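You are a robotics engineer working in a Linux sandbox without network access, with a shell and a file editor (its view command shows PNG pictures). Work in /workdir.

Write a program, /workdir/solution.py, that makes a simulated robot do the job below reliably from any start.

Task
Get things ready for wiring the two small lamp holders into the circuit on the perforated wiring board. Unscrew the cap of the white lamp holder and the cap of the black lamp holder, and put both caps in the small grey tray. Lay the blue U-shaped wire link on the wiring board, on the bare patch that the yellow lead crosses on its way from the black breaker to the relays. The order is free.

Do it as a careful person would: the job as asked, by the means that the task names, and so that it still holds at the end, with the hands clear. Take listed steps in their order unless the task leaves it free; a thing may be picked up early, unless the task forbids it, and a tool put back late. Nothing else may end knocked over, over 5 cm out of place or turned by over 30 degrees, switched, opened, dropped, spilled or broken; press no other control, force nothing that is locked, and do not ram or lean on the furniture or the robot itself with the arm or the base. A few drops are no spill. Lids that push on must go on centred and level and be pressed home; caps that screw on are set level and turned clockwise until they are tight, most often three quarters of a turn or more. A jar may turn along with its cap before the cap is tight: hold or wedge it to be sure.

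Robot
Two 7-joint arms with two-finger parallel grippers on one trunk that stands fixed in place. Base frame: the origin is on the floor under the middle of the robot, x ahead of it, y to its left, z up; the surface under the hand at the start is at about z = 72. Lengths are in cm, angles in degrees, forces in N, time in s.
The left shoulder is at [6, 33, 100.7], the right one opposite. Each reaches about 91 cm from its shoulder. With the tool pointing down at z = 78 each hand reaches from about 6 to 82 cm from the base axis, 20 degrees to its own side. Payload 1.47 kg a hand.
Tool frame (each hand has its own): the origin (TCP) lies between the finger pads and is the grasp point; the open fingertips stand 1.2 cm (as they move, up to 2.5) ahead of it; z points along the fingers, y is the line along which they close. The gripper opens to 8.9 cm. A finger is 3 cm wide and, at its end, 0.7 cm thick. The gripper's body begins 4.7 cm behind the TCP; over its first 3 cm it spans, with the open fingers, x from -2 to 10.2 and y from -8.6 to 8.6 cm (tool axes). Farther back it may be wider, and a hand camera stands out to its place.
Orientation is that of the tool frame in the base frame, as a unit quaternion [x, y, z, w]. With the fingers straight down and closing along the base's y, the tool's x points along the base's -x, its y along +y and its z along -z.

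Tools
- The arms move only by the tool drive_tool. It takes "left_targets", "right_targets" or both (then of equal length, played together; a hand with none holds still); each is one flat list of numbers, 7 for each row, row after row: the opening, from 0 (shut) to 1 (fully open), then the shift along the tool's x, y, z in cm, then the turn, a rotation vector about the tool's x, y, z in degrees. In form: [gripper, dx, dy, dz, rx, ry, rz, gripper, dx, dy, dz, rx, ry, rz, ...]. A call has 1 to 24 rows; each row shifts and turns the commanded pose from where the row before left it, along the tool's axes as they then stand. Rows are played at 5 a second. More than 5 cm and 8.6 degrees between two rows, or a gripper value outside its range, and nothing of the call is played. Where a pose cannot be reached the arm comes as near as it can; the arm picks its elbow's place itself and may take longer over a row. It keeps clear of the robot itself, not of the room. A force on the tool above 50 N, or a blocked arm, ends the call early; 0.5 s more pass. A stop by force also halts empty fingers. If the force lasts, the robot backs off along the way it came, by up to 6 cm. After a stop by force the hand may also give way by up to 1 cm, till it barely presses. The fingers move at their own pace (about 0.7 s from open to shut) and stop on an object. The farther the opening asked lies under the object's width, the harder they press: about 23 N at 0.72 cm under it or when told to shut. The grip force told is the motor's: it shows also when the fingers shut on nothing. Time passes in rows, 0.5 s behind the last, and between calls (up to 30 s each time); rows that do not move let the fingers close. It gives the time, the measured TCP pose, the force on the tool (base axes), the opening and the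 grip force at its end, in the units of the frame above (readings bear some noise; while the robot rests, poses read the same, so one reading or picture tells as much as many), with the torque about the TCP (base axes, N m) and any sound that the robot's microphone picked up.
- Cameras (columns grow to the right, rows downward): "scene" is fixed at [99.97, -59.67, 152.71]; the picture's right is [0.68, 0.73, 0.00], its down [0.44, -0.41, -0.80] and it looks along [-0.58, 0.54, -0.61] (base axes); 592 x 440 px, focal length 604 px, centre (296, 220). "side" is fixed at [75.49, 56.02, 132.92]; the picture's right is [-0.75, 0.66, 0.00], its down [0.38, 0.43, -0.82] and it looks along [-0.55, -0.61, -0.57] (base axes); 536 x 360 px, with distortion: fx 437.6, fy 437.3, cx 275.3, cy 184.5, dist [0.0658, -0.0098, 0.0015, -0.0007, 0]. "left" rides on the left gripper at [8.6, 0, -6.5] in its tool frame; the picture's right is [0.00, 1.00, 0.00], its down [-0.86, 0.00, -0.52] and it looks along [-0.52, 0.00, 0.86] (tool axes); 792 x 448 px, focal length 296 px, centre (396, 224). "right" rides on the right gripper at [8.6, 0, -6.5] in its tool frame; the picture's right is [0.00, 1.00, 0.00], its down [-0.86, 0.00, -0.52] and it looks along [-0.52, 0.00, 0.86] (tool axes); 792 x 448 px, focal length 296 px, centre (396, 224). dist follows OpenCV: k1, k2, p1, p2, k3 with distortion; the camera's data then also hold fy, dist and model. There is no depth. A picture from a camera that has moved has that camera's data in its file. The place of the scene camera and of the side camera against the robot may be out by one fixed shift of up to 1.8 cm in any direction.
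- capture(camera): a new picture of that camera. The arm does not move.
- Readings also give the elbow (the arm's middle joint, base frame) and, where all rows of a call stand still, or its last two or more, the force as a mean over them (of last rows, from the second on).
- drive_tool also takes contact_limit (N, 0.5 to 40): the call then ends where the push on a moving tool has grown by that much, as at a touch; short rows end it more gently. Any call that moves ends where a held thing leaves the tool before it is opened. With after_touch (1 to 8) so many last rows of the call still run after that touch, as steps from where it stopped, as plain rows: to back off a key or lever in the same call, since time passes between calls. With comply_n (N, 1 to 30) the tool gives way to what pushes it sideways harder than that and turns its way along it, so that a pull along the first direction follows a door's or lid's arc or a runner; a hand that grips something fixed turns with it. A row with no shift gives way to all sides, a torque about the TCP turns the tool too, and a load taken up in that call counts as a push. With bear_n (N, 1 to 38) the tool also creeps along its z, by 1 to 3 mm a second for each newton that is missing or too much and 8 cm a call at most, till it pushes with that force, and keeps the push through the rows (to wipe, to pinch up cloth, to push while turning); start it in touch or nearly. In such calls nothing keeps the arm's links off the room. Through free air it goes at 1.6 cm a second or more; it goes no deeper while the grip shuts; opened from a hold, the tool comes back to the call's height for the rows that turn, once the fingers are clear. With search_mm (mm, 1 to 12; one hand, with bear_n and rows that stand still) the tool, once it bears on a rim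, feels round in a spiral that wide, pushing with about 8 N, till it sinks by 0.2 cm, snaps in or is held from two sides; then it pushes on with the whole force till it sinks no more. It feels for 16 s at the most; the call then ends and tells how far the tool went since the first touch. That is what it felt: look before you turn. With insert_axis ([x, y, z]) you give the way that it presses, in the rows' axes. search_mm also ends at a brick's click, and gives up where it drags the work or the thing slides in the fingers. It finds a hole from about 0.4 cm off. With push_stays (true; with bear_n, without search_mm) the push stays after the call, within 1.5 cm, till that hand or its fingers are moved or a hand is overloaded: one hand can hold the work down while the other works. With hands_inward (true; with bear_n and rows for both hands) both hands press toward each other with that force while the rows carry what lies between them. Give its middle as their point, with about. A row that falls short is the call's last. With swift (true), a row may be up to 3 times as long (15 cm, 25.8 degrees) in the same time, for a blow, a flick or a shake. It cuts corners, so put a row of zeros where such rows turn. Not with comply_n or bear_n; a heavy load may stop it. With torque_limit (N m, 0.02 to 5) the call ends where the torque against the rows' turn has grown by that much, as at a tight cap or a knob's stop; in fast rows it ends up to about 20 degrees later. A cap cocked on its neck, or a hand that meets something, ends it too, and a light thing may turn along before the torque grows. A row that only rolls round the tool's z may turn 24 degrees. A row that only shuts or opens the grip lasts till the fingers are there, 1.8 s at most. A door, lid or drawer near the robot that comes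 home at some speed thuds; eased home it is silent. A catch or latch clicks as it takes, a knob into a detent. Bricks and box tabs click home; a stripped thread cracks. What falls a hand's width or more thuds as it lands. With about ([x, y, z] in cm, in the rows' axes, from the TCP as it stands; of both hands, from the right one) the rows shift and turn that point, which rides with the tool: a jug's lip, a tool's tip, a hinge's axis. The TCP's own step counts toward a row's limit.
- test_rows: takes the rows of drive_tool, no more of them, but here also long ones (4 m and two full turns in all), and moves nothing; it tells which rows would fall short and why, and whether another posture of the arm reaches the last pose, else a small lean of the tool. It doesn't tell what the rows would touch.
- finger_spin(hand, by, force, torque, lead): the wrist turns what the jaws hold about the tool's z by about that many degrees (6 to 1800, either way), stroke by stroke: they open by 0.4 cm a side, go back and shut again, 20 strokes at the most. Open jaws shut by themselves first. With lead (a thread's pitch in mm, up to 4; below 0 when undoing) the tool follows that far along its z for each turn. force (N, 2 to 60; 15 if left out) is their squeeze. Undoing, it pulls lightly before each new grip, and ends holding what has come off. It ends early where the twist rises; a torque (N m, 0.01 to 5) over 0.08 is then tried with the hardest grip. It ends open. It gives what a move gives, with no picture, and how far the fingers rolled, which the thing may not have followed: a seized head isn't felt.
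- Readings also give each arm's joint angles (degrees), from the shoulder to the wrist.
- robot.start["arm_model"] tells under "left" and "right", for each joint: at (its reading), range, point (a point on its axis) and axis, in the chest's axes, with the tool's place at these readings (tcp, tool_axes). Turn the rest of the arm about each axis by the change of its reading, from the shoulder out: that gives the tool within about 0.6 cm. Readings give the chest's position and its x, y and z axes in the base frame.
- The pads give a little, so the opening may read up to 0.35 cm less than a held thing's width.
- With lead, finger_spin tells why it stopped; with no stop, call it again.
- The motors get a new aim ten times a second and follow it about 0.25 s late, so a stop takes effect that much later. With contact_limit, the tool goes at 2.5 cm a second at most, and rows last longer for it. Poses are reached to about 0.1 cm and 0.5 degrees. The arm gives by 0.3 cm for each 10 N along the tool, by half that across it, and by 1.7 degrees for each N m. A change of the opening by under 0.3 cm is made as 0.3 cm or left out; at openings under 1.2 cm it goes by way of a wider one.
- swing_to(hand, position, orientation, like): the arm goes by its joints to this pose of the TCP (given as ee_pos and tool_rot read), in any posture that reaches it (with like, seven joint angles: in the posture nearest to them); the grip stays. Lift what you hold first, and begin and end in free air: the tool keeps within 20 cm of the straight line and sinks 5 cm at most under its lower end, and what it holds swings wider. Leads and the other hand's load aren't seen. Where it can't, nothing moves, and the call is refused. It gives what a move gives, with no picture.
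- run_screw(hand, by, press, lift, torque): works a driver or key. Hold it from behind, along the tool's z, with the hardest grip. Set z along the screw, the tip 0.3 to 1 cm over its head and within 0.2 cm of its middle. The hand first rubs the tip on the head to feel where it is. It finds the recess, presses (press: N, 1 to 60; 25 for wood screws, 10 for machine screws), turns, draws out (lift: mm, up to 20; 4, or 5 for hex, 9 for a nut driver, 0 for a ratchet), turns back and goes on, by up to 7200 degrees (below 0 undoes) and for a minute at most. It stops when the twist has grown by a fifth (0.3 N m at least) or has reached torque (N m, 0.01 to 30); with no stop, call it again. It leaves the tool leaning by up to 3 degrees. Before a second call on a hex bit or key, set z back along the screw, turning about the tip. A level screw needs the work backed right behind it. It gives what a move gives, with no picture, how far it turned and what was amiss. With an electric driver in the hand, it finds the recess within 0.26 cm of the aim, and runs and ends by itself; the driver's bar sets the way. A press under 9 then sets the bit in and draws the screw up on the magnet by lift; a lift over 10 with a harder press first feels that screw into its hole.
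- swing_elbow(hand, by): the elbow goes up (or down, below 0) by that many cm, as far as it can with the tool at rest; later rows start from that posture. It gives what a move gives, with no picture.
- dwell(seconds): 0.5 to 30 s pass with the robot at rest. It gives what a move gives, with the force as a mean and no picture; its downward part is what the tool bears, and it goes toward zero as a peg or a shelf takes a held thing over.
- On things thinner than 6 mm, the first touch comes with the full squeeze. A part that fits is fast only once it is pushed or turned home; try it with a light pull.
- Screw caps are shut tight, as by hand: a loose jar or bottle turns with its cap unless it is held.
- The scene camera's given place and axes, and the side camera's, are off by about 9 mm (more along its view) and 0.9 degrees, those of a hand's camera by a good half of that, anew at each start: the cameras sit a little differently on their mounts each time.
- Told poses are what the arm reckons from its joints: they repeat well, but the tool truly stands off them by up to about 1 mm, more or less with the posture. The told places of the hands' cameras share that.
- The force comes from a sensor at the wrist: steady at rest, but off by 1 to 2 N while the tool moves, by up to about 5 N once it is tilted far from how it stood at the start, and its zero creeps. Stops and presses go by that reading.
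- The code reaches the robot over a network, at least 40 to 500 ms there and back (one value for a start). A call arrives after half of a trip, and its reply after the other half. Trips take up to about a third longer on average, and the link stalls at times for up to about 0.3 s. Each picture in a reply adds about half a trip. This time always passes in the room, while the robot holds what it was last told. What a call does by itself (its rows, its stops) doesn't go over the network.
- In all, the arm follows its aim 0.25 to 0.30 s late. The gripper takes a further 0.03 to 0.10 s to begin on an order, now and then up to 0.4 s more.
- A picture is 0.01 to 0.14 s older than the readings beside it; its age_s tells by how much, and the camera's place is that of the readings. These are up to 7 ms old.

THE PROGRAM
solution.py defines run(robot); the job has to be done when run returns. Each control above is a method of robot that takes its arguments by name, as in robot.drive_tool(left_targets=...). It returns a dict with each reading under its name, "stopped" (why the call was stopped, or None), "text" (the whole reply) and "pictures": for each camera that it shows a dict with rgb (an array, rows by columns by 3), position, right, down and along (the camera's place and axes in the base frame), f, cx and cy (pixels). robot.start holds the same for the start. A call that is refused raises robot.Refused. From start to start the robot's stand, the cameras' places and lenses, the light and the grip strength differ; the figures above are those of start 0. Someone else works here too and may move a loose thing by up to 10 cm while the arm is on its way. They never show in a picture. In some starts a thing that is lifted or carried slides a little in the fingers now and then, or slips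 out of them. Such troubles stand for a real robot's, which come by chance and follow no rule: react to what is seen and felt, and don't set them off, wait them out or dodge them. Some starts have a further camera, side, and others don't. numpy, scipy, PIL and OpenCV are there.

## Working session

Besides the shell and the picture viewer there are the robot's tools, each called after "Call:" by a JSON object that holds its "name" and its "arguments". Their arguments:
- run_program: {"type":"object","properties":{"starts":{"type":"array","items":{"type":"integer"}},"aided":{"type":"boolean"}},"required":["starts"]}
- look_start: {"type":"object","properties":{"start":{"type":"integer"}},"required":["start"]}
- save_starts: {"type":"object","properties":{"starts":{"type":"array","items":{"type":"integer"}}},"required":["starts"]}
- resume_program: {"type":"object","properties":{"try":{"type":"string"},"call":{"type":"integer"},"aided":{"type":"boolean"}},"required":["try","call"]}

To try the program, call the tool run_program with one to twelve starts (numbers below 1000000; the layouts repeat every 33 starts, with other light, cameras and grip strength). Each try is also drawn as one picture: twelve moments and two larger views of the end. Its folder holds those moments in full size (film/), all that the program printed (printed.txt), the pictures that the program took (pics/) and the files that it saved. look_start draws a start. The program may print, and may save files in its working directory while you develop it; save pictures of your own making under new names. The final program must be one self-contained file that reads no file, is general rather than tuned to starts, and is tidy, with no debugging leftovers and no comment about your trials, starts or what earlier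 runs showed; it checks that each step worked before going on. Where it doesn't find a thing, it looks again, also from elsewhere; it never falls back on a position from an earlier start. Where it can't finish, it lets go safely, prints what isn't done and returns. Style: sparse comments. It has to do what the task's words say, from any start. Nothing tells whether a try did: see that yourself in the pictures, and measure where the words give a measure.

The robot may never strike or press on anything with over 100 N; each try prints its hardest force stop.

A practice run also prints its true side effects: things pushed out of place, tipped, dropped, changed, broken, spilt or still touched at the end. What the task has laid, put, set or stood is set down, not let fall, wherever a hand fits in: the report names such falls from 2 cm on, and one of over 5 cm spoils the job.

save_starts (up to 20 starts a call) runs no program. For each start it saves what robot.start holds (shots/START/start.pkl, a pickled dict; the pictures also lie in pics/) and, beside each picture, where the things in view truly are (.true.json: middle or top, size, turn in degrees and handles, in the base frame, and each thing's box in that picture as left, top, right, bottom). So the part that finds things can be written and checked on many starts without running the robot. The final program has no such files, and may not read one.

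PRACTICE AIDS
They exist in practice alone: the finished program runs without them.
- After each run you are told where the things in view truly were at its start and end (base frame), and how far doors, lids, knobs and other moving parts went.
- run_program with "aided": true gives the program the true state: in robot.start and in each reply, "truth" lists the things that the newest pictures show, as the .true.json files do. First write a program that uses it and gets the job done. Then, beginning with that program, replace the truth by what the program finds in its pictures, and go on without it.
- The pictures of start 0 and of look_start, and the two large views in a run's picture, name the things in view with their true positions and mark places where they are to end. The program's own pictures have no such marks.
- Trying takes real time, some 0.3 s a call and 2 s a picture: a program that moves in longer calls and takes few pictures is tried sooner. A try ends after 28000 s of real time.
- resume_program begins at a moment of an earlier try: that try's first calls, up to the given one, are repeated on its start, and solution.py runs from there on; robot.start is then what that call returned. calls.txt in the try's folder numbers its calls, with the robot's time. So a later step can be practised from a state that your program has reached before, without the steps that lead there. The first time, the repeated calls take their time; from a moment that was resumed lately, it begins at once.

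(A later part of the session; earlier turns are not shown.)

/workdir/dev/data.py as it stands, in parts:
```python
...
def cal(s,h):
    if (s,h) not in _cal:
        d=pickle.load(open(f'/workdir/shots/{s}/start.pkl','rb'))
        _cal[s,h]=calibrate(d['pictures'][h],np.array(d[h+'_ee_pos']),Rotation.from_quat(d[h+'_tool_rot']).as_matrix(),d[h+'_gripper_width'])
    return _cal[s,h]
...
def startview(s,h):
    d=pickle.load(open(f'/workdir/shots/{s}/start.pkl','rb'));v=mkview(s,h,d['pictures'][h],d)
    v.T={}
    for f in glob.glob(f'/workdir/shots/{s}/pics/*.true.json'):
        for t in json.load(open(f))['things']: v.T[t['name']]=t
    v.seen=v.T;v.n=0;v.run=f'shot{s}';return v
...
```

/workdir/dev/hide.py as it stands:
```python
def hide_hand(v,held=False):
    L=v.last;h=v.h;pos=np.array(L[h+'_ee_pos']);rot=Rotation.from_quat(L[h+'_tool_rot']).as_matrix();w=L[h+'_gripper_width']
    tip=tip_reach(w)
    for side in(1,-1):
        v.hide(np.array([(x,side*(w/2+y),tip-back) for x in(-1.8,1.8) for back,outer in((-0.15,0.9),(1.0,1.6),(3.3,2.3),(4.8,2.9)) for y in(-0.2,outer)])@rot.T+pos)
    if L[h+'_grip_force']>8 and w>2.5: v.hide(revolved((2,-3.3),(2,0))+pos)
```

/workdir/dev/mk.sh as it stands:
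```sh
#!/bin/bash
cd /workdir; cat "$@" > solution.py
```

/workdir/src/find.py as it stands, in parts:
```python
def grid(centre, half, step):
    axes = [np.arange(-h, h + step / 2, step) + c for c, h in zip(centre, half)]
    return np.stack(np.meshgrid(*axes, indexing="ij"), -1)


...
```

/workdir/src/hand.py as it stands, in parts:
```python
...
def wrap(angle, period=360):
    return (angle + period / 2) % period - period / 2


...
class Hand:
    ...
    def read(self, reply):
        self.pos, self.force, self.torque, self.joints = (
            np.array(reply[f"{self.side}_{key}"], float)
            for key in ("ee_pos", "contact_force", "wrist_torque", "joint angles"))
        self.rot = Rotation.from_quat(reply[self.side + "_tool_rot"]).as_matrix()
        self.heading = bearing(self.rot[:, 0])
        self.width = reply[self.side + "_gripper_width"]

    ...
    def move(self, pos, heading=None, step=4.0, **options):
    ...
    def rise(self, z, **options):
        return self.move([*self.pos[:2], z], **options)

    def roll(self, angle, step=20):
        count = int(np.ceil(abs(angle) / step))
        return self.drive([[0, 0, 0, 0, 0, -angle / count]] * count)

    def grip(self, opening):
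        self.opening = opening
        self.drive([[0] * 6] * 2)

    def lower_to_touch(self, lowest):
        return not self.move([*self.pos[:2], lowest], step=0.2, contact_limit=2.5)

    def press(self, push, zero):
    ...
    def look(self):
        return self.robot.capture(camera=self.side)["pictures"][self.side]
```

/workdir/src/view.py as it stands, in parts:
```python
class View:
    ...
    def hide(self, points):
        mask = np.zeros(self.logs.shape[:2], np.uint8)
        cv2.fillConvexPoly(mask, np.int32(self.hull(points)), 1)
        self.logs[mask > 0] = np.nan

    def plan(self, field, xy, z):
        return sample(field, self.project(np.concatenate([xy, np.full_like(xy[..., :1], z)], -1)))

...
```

View /workdir/viz/a.png

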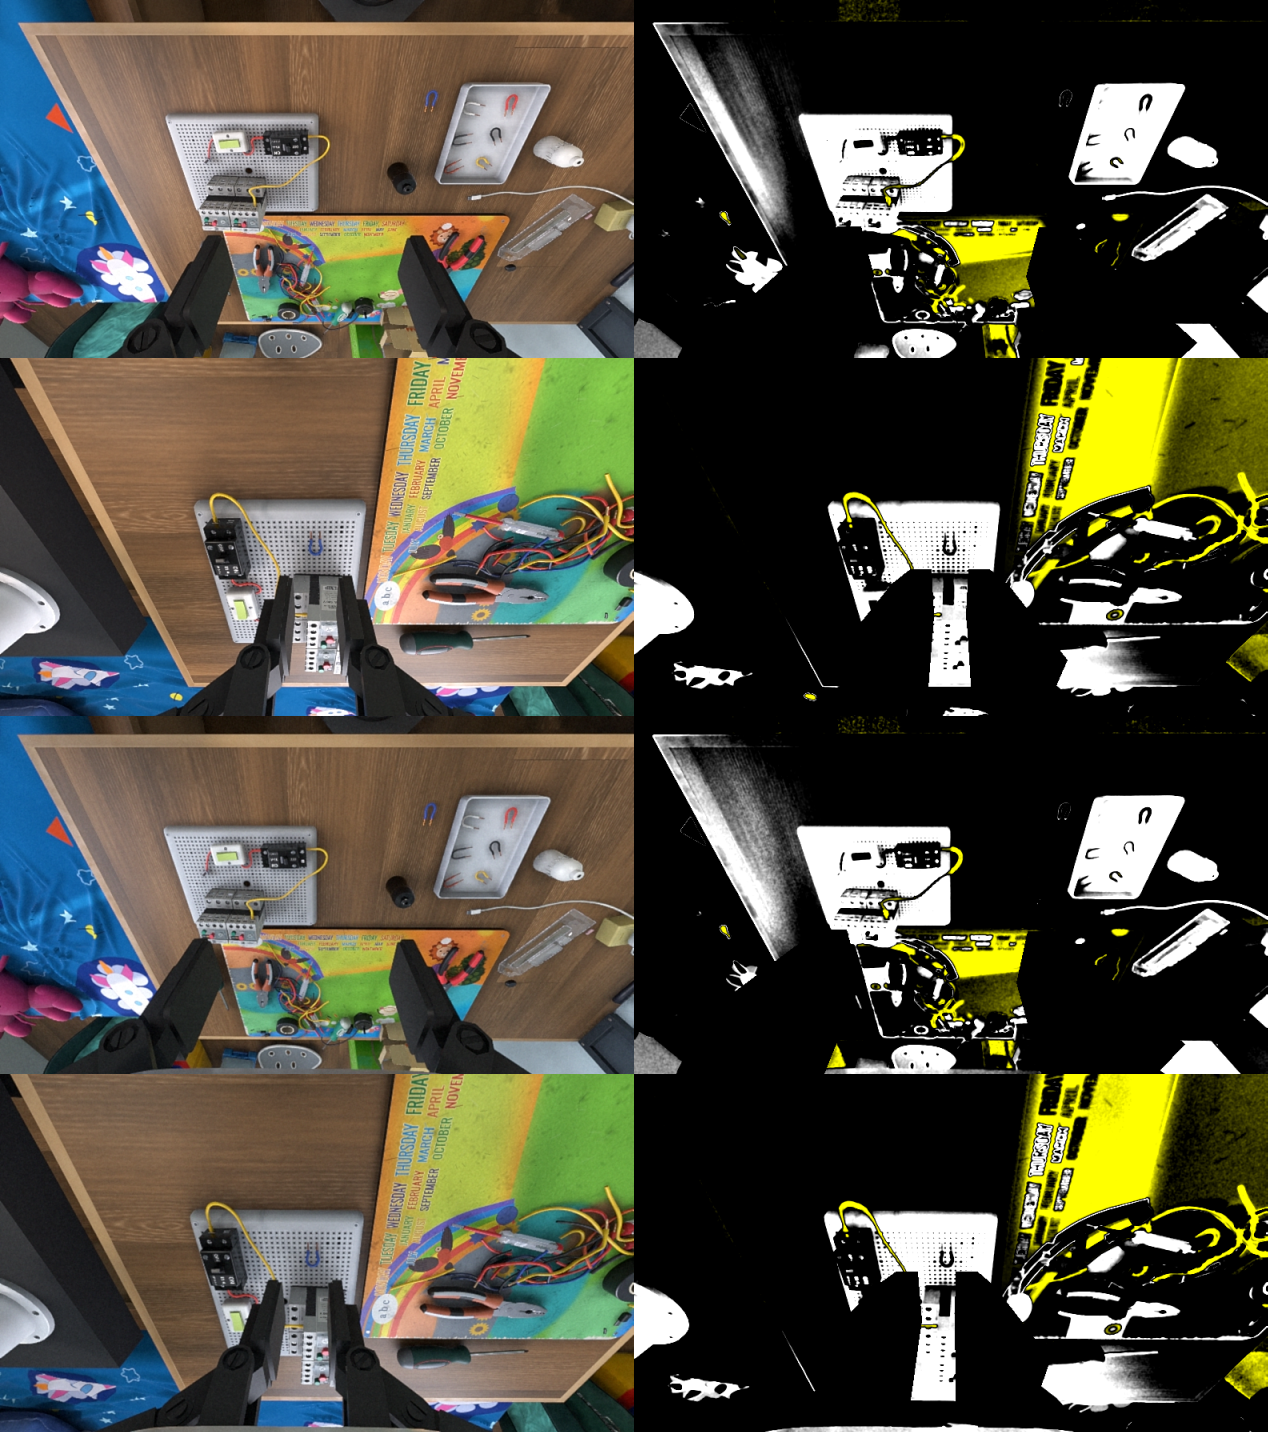

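```bash
cd /workdir; cat > dev/v6.py <<'E'
import warnings;warnings.simplefilter('ignore')
SRC=['hand.py','view.py','find.py'];exec(open('/workdir/dev/data.py').read());exec(open('/workdir/dev/hide.py').read())
A=[]
for s in range(40):
    for h in('left','right'):
        v=startview(s,h);hide_hand(v);B=v.T['black lamp holder']['centre'][1]
        red,green,blue=np.moveaxis(v.logs,2,0)
        wooden = (red - blue > 0.2) & (red - blue < 1.0) & (red - green > 0.1) & (green - blue > 0.03)
        w=np.median(v.logs[wooden],0)
        g=lambda c,half,z:np.array([np.nanmedian(v.plan(v.logs[...,k],grid(c,half,0.2),z)) for k in range(3)])
        t=g((40,B+13),(4,3),72.4);wh=g((40,B+25),(0.9,0.9),75);bd=g((48,B-19),(2,2),73.6);bk=g((45,B),(1,1),75);lw=g((45,B-8),(3,2),72)
        A.append([w[0],w[0]-w[2],lw[0]-w[0],lw[0]-lw[2],t[0]-t[2],wh[0]-wh[2],bd[0]-bd[2],w[0]-w[2]-(wh[0]-wh[2]),t[2]-w[2],wh[2]-w[2],bd[2]-w[2],w[0]-bk[0],cal(s,h)[0]])
A=np.array(A)
for n,a in zip('woodR woodwarm localR localwarm traywarm whitewarm boardwarm dwarm trayB whiteB boardB blackR calq'.split(),A.T): print(n,np.nanpercentile(a,[0,5,50,95,100]))
E
python dev/v6.py
```

```text
woodR [4.52 4.63 4.75 4.97 5.  ]
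woodwarm [0.41 0.48 0.53 0.6  0.69]
localR [-0.12 -0.06  0.03  0.13  0.2 ]
localwarm [0.2  0.29 0.47 0.6  0.66]
traywarm [-0.17 -0.08 -0.02  0.05  0.13]
whitewarm [-0.12 -0.06  0.01  0.09  0.15]
boardwarm [-0.17 -0.11 -0.04  0.04  0.13]
dwarm [0.47 0.48 0.53 0.57 0.59]
trayB [0.98 1.   1.07 1.12 1.15]
whiteB [0.93 1.07 1.19 1.25 1.31]
boardB [0.65 0.7  0.77 0.87 0.96]
blackR [1.05 1.12 1.22 1.29 1.33]
calq [0.39 0.66 0.77 0.83 0.86]
```

```bash
cd /workdir; cat > dev/a2.py <<'E'

def run(robot):
    L,R=Hand(robot,'left'),Hand(robot,'right')
    T=robot.T
    C=lambda n:np.array(T[n].get('centre',T[n].get('top')))
    for h in (L,R):
        h.move([46,14*h.sign+(0 if h.sign>0 else -10),103],0); h.look()
    R.move([30,-38,103],0)
    h=L
    for name,mode in (('black','boss'),('white','dome')):
        def st(tag):
            b,c=T[name+' lamp holder'],T[name+' holder cap']
            print(name,tag,'body',b['centre'],b['yaw'],b['tilt'],'rel',wrap(c['yaw']-b['yaw']),'tcp',h.pos,'F',h.force-zero,'T',round(h.torque[2]-tz,3),'w',h.width,robot.last['left_grip_force'])
        h.opening=6.5
        p=C(name+' lamp holder')
        h.move([*p[:2],88],-30); h.look()
        h.move([*p[:2],82],-30); h.look()
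        h.move([*p[:2],78.55],step=2,contact_limit=5)
        zero,tz=h.force.copy(),h.torque[2]
        h.grip(0);h.grip(5.5); h.roll(-90);h.grip(0);h.grip(5.5)
        if mode=='boss':
            h.rise(80.2);h.grip(0)
        else:
            h.rise(81.2);h.grip(2.2);h.lower_to_touch(78.5)
        st('set')
        h.press(15,zero);st('15')
        h.press(30,zero);st('30')
        for j in range(3):
            h.roll(15,5);st('roll')
        h.press(1,zero);st('unload')
        h.grip(6.5);h.rise(88)
E
dev/mk.sh src/hand.py dev/a2.py dev/spy.py
```

```text
(no output)
```

Call:
{"name": "run_program", "arguments": {"starts": [4,5], "aided": true}}

```text
start 4: the program ran to its end; ended at 109 s after 61 calls; force stops 0; side effects: none; picture: runs/011_start4/film.png
truly, at the start (base frame, cm): blue wire link middle [32.3, -2.0, 72.1], turned 0.0 degrees; free corner of the practice board top [46.5, -25.0, 73.6], turned -90.0 degrees; white lamp holder middle [40.0, 20.0, 73.7], turned -90.0 degrees; black lamp holder middle [45.0, -5.0, 73.7], turned -90.0 degrees; first relay dial cover middle [49.3, -30.3, 81.4], turned to -0.0 degrees (shut 0.0, open 110.0); first relay current dial middle [49.5, -30.3, 81.1], turned to 0.0 degrees (shut 0.0, open 126.0); first relay test button middle [49.5, -31.7, 81.4], slid to -0.0 (shut 0.0, open 0.2); first relay reset button middle [48.9, -32.9, 81.2], slid to -0.0 (shut 0.0, open 0.2); feed lead relay end middle [47.0, -30.0, 79.6], turned -3.0 degrees; second relay dial cover middle [49.1, -35.0, 81.4], turned to -0.0 degrees (shut 0.0, open 110.0); second relay current dial middle [49.2, -35.1, 81.1], turned to 63.0 degrees (shut 0.0, open 126.0); second relay test button middle [49.3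, -36.4, 81.4], slid to -0.0 (shut 0.0, open 0.2); yellow feed lead middle [42.0, -23.6, 77.0]; second relay reset button middle [48.7, -37.6, 81.2], slid to -0.0 (shut 0.0, open 0.2); first relay first lower screw middle [45.9, -29.9, 76.2], turned to 0.0 degrees (shut 0.0, open 540.0); breaker lever middle [38.1, -24.4, 76.9], turned to -22.0 degrees (shut -22.0, open 22.0)
truly, at the end (base frame, cm): blue wire link middle [32.3, -2.0, 72.1], turned 0.0 degrees; free corner of the practice board top [46.5, -25.0, 73.6], turned -90.0 degrees; white lamp holder middle [40.0, 20.0, 73.7], turned -89.0 degrees; black lamp holder middle [45.0, -4.9, 73.7], turned -89.0 degrees; white holder cap middle [40.0, 20.0, 76.9], turned -39.0 degrees; narrow black wire link middle [38.0, 10.2, 72.5], turned 33.0 degrees; narrow yellow wire link middle [43.1, 10.1, 72.5], turned 56.0 degrees; white charging cable middle [50.1, 29.9, 74.9]; narrow red wire link middle [32.9, 10.5, 72.5], turned 10.0 degrees; grey link tray middle [38.0, 8.0, 73.1], turned 0.0 degrees; charging cable plug middle [50.8, 11.2, 72.3], turned -78.0 degrees; wide grey wire link middle [38.6, 4.8, 72.5], turned 102.0 degrees; wide orange wire link middle [43.9, 4.9, 72.5], turned 125.0 degrees; wide white wire link middle [33.4, 4.8, 72.5], turned 79.0 degrees; empty blister pack middle [60.2, 29.2, 72.5], turned -28.0 degrees; black holder cap middle [45.0, -4.9, 76.9], turned -44.0 degrees
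truly, parts that move: first relay dial cover turns from 0 (shut) to 110 (open) degrees: -0 at the start, -0 to -0 on the way, -0 at the end; first relay current dial turns from 0 (shut) to 126 (open) degrees: 0 at the start, 0 to 0 on the way, 0 at the end; first relay test button slides from 0 (shut) to 2 (open) mm: -0 at the start, -0 to -0 on the way, -0 at the end; first relay reset button slides from 0 (shut) to 2 (open) mm: -0 at the start, -0 to -0 on the way, -0 at the end; second relay dial cover turns from 0 (shut) to 110 (open) degrees: -0 at the start, -0 to -0 on the way, -0 at the end; second relay current dial turns from 0 (shut) to 126 (open) degrees: 63 at the start, 63 to 63 on the way, 63 at the end; second relay test button slides from 0 (shut) to 2 (open) mm: -0 at the start, -0 to -0 on the way, -0 at the end; second relay reset button slides from 0 (shut) to 2 (open) mm: -0 at the start, -0 to -0 on the way, -0 at the end
black set body [45.0, -5.0, 73.7] -90.0 1 rel 0.0 tcp [45.1  -4.95 80.2 ] F [ 0.2  0.1 -0.2] T -0.01 w 1.4 28.2
black 15 body [45.0, -4.9, 73.7] -90.0 0 rel 0.0 tcp [44.99 -4.87 80.16] F [ 0.4 -0.1 15.3] T -0.03 w 1.4 27.7
black 30 body [45.0, -4.9, 73.7] -90.0 0 rel 1.0 tcp [44.98 -4.85 79.91] F [ 0.3  0.1 29.1] T -0.06 w 1.4 27.6
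black roll body [45.0, -4.9, 73.7] -89.0 0 rel 14.0 tcp [44.98 -4.85 79.92] F [ 0.8  0.1 28.9] T -0.08 w 1.4 27.6
black roll body [45.0, -4.9, 73.7] -89.0 0 rel 29.0 tcp [44.98 -4.84 79.91] F [ 0.8 -0.7 28.3] T -0.04 w 1.4 28.3
black roll body [45.0, -4.9, 73.7] -89.0 0 rel 44.0 tcp [44.95 -4.83 79.92] F [ 0.9 -0.3 28.8] T -0.04 w 1.4 27.9
black unload body [45.0, -4.9, 73.7] -89.0 0 rel 45.0 tcp [44.95 -4.78 79.93] F [ 0.8 -1.   2.3] T -0.01 w 1.4 27.8
white set body [40.0, 20.0, 73.7] -90.0 0 rel 0.0 tcp [40.02 20.04 79.5 ] F [-0.3  0.2  0.3] T -0.01 w 2.2 0.3
white 15 body [40.0, 20.0, 73.7] -90.0 0 rel 0.0 tcp [39.94 20.09 79.38] F [ 0.2  0.8 14.1] T -0.01 w 2.31 2.0
white 30 body [40.0, 20.0, 73.7] -90.0 0 rel 0.0 tcp [39.9  20.12 79.32] F [-0.2  1.1 31.3] T -0.02 w 2.37 27.9
white roll body [40.0, 20.0, 73.7] -90.0 0 rel 15.0 tcp [39.89 20.11 79.33] F [-0.3  1.2 31.7] T -0.08 w 2.37 27.6
white roll body [40.0, 20.0, 73.7] -90.0 0 rel 30.0 tcp [39.88 20.1  79.34] F [-2.  -0.6 32.1] T -0.03 w 2.31 27.4
white roll body [40.0, 20.0, 73.7] -90.0 0 rel 45.0 tcp [39.88 20.09 79.35] F [-1.9 -0.8 32.1] T -0.03 w 2.31 27.1
white unload body [40.0, 20.0, 73.7] -89.0 0 rel 50.0 tcp [39.99 20.1  79.45] F [ 0.1 -0.1  1.9] T -0.01 w 2.24 1.8

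start 5: the program ran to its end; ended at 93 s after 59 calls; force stops 0; side effects: none; picture: runs/011_start5/film.png
truly, at the start (base frame, cm): blue wire link middle [32.3, 3.0, 72.1], turned 0.0 degrees; free corner of the practice board top [46.5, -20.0, 73.6], turned -90.0 degrees; white lamp holder middle [40.0, 25.0, 73.7], turned -90.0 degrees; black lamp holder middle [45.0, 0.0, 73.7], turned -90.0 degrees; first relay dial cover middle [49.3, -25.3, 81.4], turned to -0.0 degrees (shut 0.0, open 110.0); first relay current dial middle [49.5, -25.4, 81.1], turned to 0.0 degrees (shut 0.0, open 126.0); first relay test button middle [49.5, -26.7, 81.4], slid to -0.0 (shut 0.0, open 0.2); first relay reset button middle [48.9, -27.9, 81.2], slid to -0.0 (shut 0.0, open 0.2); feed lead relay end middle [47.0, -25.0, 79.6], turned -3.0 degrees; second relay dial cover middle [49.1, -30.0, 81.4], turned to -0.0 degrees (shut 0.0, open 110.0); second relay current dial middle [49.2, -30.1, 81.1], turned to 63.0 degrees (shut 0.0, open 126.0); second relay test button middle [49.3, -31.4, 81.4], slid to -0.0 (shut 0.0, open 0.2); yellow feed lead middle [42.0, -18.7, 77.0]; second relay reset button middle [48.6, -32.6, 81.2], slid to -0.0 (shut 0.0, open 0.2); breaker lever middle [38.1, -19.4, 76.9], turned to -22.0 degrees (shut -22.0, open 22.0); white holder cap middle [40.0, 25.0, 76.8], turned -90.0 degrees
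truly, at the end (base frame, cm): blue wire link middle [32.3, 3.0, 72.1], turned 0.0 degrees; free corner of the practice board top [46.5, -20.0, 73.6], turned -90.0 degrees; white lamp holder middle [40.0, 25.0, 73.7], turned -89.0 degrees; black lamp holder middle [45.0, 0.0, 73.7], turned -90.0 degrees; white holder cap middle [40.0, 25.0, 76.9], turned -39.0 degrees; narrow black wire link middle [38.0, 15.2, 72.5], turned 33.0 degrees; narrow yellow wire link middle [43.1, 15.0, 72.5], turned 56.0 degrees; white charging cable middle [50.1, 34.9, 74.9]; narrow red wire link middle [32.9, 15.5, 72.5], turned 10.0 degrees; grey link tray middle [38.0, 13.0, 73.1], turned 0.0 degrees; charging cable plug middle [50.8, 16.1, 72.3], turned -78.0 degrees; wide grey wire link middle [38.6, 9.8, 72.5], turned 102.0 degrees; wide orange wire link middle [43.9, 9.9, 72.5], turned 125.0 degrees; wide white wire link middle [33.4, 9.8, 72.5], turned 79.0 degrees; empty blister pack middle [60.3, 34.2, 72.5], turned -28.0 degrees; left bench drawer middle [44.3, 32.7, 61.8], slid to 0.0 (shut 0.0, open 34.0)
truly, parts that move: first relay dial cover turns from 0 (shut) to 110 (open) degrees: -0 at the start, -0 to -0 on the way, -0 at the end; first relay current dial turns from 0 (shut) to 126 (open) degrees: 0 at the start, 0 to 0 on the way, 0 at the end; first relay test button slides from 0 (shut) to 2 (open) mm: -0 at the start, -0 to -0 on the way, -0 at the end; first relay reset button slides from 0 (shut) to 2 (open) mm: -0 at the start, -0 to -0 on the way, -0 at the end; second relay dial cover turns from 0 (shut) to 110 (open) degrees: -0 at the start, -0 to -0 on the way, -0 at the end; second relay current dial turns from 0 (shut) to 126 (open) degrees: 63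 at the start, 63 to 63 on the way, 63 at the end; second relay test button slides from 0 (shut) to 2 (open) mm: -0 at the start, -0 to -0 on the way, -0 at the end; second relay reset button slides from 0 (shut) to 2 (open) mm: -0 at the start, -0 to -0 on the way, -0 at the end
black set body [45.0, 0.0, 73.7] -90.0 0 rel 0.0 tcp [44.97 -0.09 80.14] F [ 0.   0.1 -0.5] T 0.0 w 1.4 19.3
black 15 body [45.0, 0.0, 73.7] -90.0 0 rel 0.0 tcp [44.92 -0.06 80.06] F [-0.4 -0.4 13.9] T -0.05 w 1.4 19.9
black 30 body [45.0, 0.0, 73.7] -90.0 0 rel 0.0 tcp [44.9  -0.03 79.9 ] F [-0.3  0.9 30. ] T -0.03 w 1.4 19.8
black roll body [45.0, 0.0, 73.7] -90.0 0 rel 15.0 tcp [44.92 -0.03 79.9 ] F [-0.6  0.6 29.1] T -0.07 w 1.4 20.2
black roll body [45.0, 0.0, 73.7] -90.0 0 rel 30.0 tcp [44.93 -0.03 79.91] F [ 0.9  0.7 29.4] T -0.03 w 1.4 20.1
black roll body [45.0, 0.0, 73.7] -90.0 0 rel 45.0 tcp [44.94 -0.08 79.91] F [ 1.5  0.4 29. ] T -0.03 w 1.4 19.0
black unload body [45.0, 0.0, 73.7] -90.0 0 rel 45.0 tcp [44.99 -0.1  79.92] F [ 0.4 -0.1  2.1] T 0.0 w 1.4 19.6
white set body [39.9, 25.0, 73.7] -90.0 0 rel 0.0 tcp [39.96 25.02 79.5 ] F [-0.1 -0.2 -0.2] T 0.0 w 2.21 0.1
white 15 body [39.9, 25.0, 73.7] -90.0 0 rel 0.0 tcp [39.85 25.03 79.37] F [ 0.9 -0.6 14.4] T -0.01 w 2.35 2.3
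white 30 body [39.9, 25.0, 73.7] -90.0 0 rel 0.0 tcp [39.8  25.05 79.28] F [ 1.3  0.  28.9] T -0.02 w 2.55 5.2
white roll body [39.9, 25.0, 73.7] -90.0 0 rel 15.0 tcp [39.81 25.02 79.25] F [ 0.7  0.  29.6] T -0.07 w 2.6 6.2
white roll body [39.9, 25.0, 73.7] -90.0 0 rel 30.0 tcp [39.81 25.   79.25] F [ 2.5 -0.5 26.6] T -0.03 w 2.6 19.6
white roll body [39.9, 25.0, 73.7] -90.0 0 rel 45.0 tcp [39.82 24.98 79.26] F [ 1.  -2.5 28.7] T -0.03 w 2.6 19.5
white unload body [39.9, 25.0, 73.7] -89.0 0 rel 50.0 tcp [39.92 24.94 79.3 ] F [-0.1 -0.1  0.7] T 0.0 w 2.55 0.5
```

```bash
cd /workdir && ls -R src dev | head -50 && cat src/hand.py && cat src/view.py
```

```text
dev:
a1.py
a2.py
base.py
cal1.py
cal2.py
data.py
e1.py
e2.py
e3.py
e4.py
e5.py
hide.py
kin.py
mk.sh
mont.py
show.py
spy.py
summ.py
t1.py
t2.py
util.py
v1.py
v2.py
v3.py
v4.py
v5.py
v6.py

src:
find.py
hand.py
view.py
import cv2
import numpy as np
from scipy.ndimage import map_coordinates
from scipy.optimize import minimize
from scipy.spatial.transform import Rotation

DESK = 72.0
FULL_OPENING = 8.9


class Setback(Exception):
    pass


def wrap(angle, period=360):
    return (angle + period / 2) % period - period / 2


def direction(angle):
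    return np.array([np.cos(np.radians(angle)), np.sin(np.radians(angle))])


def bearing(vector):
    return np.degrees(np.arctan2(vector[1], vector[0]))


def upright(heading):
    c, s = direction(heading)
    return np.array([[c, s, 0], [s, -c, 0], [0, 0, -1]])


def tip_reach(width):
    return np.sqrt(5.5 ** 2 - (width / 2 - 0.85) ** 2) - 2.98


class Hand:
    def __init__(self, robot, side):
        self.robot, self.side = robot, side
        self.sign = 1 if side == "left" else -1
        self.shoulder = np.array([6.0, 33.0 * self.sign])
        self.opening = FULL_OPENING
        self.read(robot.start)

    def read(self, reply):
        self.pos, self.force, self.torque, self.joints = (
            np.array(reply[f"{self.side}_{key}"], float)
            for key in ("ee_pos", "contact_force", "wrist_torque", "joint angles"))
        self.rot = Rotation.from_quat(reply[self.side + "_tool_rot"]).as_matrix()
        self.heading = bearing(self.rot[:, 0])
        self.width = reply[self.side + "_gripper_width"]

    def drive(self, rows, **options):
        for first in range(0, len(rows), 24):
            flat = [float(v) for row in rows[first:first + 24] for v in (self.opening / FULL_OPENING, *row)]
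            reply = self.robot.drive_tool(**{self.side + "_targets": flat}, **options)
            self.read(reply)
            if reply["stopped"]:
                return False
        return True

    def wrist_at(self, xy, heading):
        swing = wrap(bearing(xy[:2] - self.shoulder) - bearing(self.pos[:2] - self.shoulder))
        return wrap(self.joints[6] + self.sign * (heading - self.heading - swing))

    def move(self, pos, heading=None, step=4.0, **options):
        pos = np.array(pos, float)
        turn = 0.0
        if heading is not None:
            swing = wrap(bearing(pos[:2] - self.shoulder) - bearing(self.pos[:2] - self.shoulder))
            turn = self.sign * (self.wrist_at(pos, heading) - self.joints[6]) + swing
        count = int(max(np.linalg.norm(pos - self.pos) / step, abs(turn) / 7.5)) + 1
        rows, rot = [], self.rot
        for i in range(1, count + 1):
            new = upright(self.heading + turn * i / count)
            rows.append([*rot.T @ (pos - self.pos) / count, *Rotation.from_matrix(rot.T @ new).as_rotvec(degrees=True)])
            rot = new
        return self.drive(rows, **options)

    def rise(self, z, **options):
        return self.move([*self.pos[:2], z], **options)

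    def roll(self, angle, step=20):
        count = int(np.ceil(abs(angle) / step))
        return self.drive([[0, 0, 0, 0, 0, -angle / count]] * count)

    def grip(self, opening):
        self.opening = opening
        self.drive([[0] * 6] * 2)

    def lower_to_touch(self, lowest):
        return not self.move([*self.pos[:2], lowest], step=0.2, contact_limit=2.5)

    def press(self, push, zero):
        reach = self.pos[:2] - self.shoulder
        give = (np.linalg.norm(reach) / 205) ** 2
        for _ in range(5):
            force = self.force - zero
            missing = push - force[2]
            if abs(missing) < 1.5 and np.hypot(*force[:2]) < 1.5:
                break
            shift = np.array([*(0.05 * force[:2] - 0.025 * missing * direction(bearing(reach))), -give * missing])
            self.drive([[*self.rot.T @ shift / 3, 0, 0, 0]] * 3 + [[0] * 6])
            LOG('  press', push, np.round(shift, 2), '->', np.round(self.force - zero, 1), self.pos)

    def look(self):
        return self.robot.capture(camera=self.side)["pictures"][self.side]


class View:
    def __init__(self, picture, shift=np.zeros(3), turn=np.eye(3)):
        self.pos = np.array(picture["position"], float) + shift
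        self.axes = turn @ np.column_stack([picture["right"], picture["down"], picture["along"]])
        self.focal = picture["f"]
        self.centre = np.array([picture["cx"], picture["cy"]]) - 0.5
        self.logs = np.log(cv2.GaussianBlur(picture["rgb"].astype(np.float32), (0, 0), 0.7) + 10)

    def project(self, points):
        local = (points - self.pos) @ self.axes
        return self.focal * local[..., :2] / np.maximum(local[..., 2:], 0.1) + self.centre

    def hull(self, points):
        return cv2.convexHull(self.project(points).astype(np.float32))[:, 0]

    def hide(self, points):
        mask = np.zeros(self.logs.shape[:2], np.uint8)
        cv2.fillConvexPoly(mask, np.int32(self.hull(points)), 1)
        self.logs[mask > 0] = np.nan

    def plan(self, field, xy, z):
        return sample(field, self.project(np.concatenate([xy, np.full_like(xy[..., :1], z)], -1)))

    def cue(self, colour):
        """A field that rises towards the colour, and a soft mask of that colour."""
        red, green, blue = np.moveaxis(self.logs, 2, 0)
        if colour == "blue":
            return blue - red, ramp(blue - np.maximum(red, green - 0.1), 0.15, 0.45)
        if colour == "yellow":
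            return green - blue, ramp(np.minimum(green, red) - blue, 0.4, 0.7) * ramp(red - green, 0.4, 0.25)
        wooden = (red - blue > 0.2) & (red - blue < 1.0) & (red - green > 0.1) & (green - blue > 0.03)
        wood_red, _, wood_blue = np.median(self.logs[wooden], 0) if wooden.any() else np.zeros(3)
        if colour == "black":
            return 1.2 * blue - 2.2 * red, ramp(wood_red - np.maximum(red, blue), 0.3, 0.7)
        return 2 * blue - red, ramp(blue - wood_blue, 0.2, 0.5) * ramp(np.ptp(self.logs, axis=2), 0.35, 0.2)


def ramp(value, low, high):
    return np.clip((value - low) / (high - low), 0, 1)


def sample(field, pixels):
    return map_coordinates(field, np.moveaxis(pixels[..., ::-1], -1, 0), order=1, cval=np.nan)


def climb(score, start, steps):
    start = np.array(start, float)
    simplex = np.vstack([np.zeros(len(steps)), np.eye(len(steps))])
    best = minimize(lambda v: -score(start + v * steps), simplex[0], method="Nelder-Mead",
                    options=dict(initial_simplex=simplex, xatol=0.04, fatol=1e-3))
    return -best.fun, start + best.x * steps


def calibrate(picture, pos, rot, width):
    """The hand camera's mounting error (tool axes), from the outline of the fingers."""
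    y, tip = width / 2, tip_reach(width)
    edges = [((1.42, y + 0.15, tip), (1.42, y + 0.5, tip), (0, 0, 1), 4),
             ((1.1, y, tip), (-1.0, y, tip), (0, 0, 1), 10),
             ((-1.52, y, tip - 0.5), (-1.52, y, tip - 3), (-1, 0, 0), 10),
             ((1.55, y + 0.65, tip - 0.3), (1.55, y + 0.65, tip - 1.1), (0, 1, 0), 6)]
    rim = np.array([[p, p + np.subtract(b, a) / 100, p + np.divide(out, 100)]
                    for a, b, out, count in edges for p in np.linspace(a, b, count)])
    rim = np.vstack([rim, rim * [1, -1, 1]]) @ rot.T + pos
    view = View(picture)
    at, along, out = np.moveaxis(view.project(rim), 1, 0)
    normal = (along - at)[:, ::-1] * [1, -1]
    normal *= (np.sign(np.sum((out - at) * normal, 1)) / np.linalg.norm(normal, axis=1))[:, None]
    light = view.logs.max(2)

    def contrast(points, field, gap):
        pixels = view.project(points)
        step = sample(field, pixels + gap * normal) - sample(field, pixels - gap * normal)
        return np.tanh(np.nan_to_num(step) / 0.6).mean(-1)

    def score(error):
        turn = Rotation.from_rotvec(error[3:], degrees=True).as_matrix()
        points = (rim[:, 0] - view.pos - error[:3]) @ turn + view.pos
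        return contrast(points, light, 1) - 0.02 * np.sum(error[3:] ** 2)

    shifts = np.mgrid[-1.2:1.2:21j, -1.2:1.2:21j, -1.2:1.2:21j].reshape(3, -1, 1).transpose(1, 2, 0)
    coarse = shifts[contrast(rim[:, 0] - shifts, cv2.GaussianBlur(light, (0, 0), 2), 3).argmax(), 0]
    quality, error = climb(score, [*coarse, 0, 0, 0], np.array([0.06] * 3 + [0.3] * 3))
    return quality, rot.T @ error[:3], rot.T @ error[3:]
```

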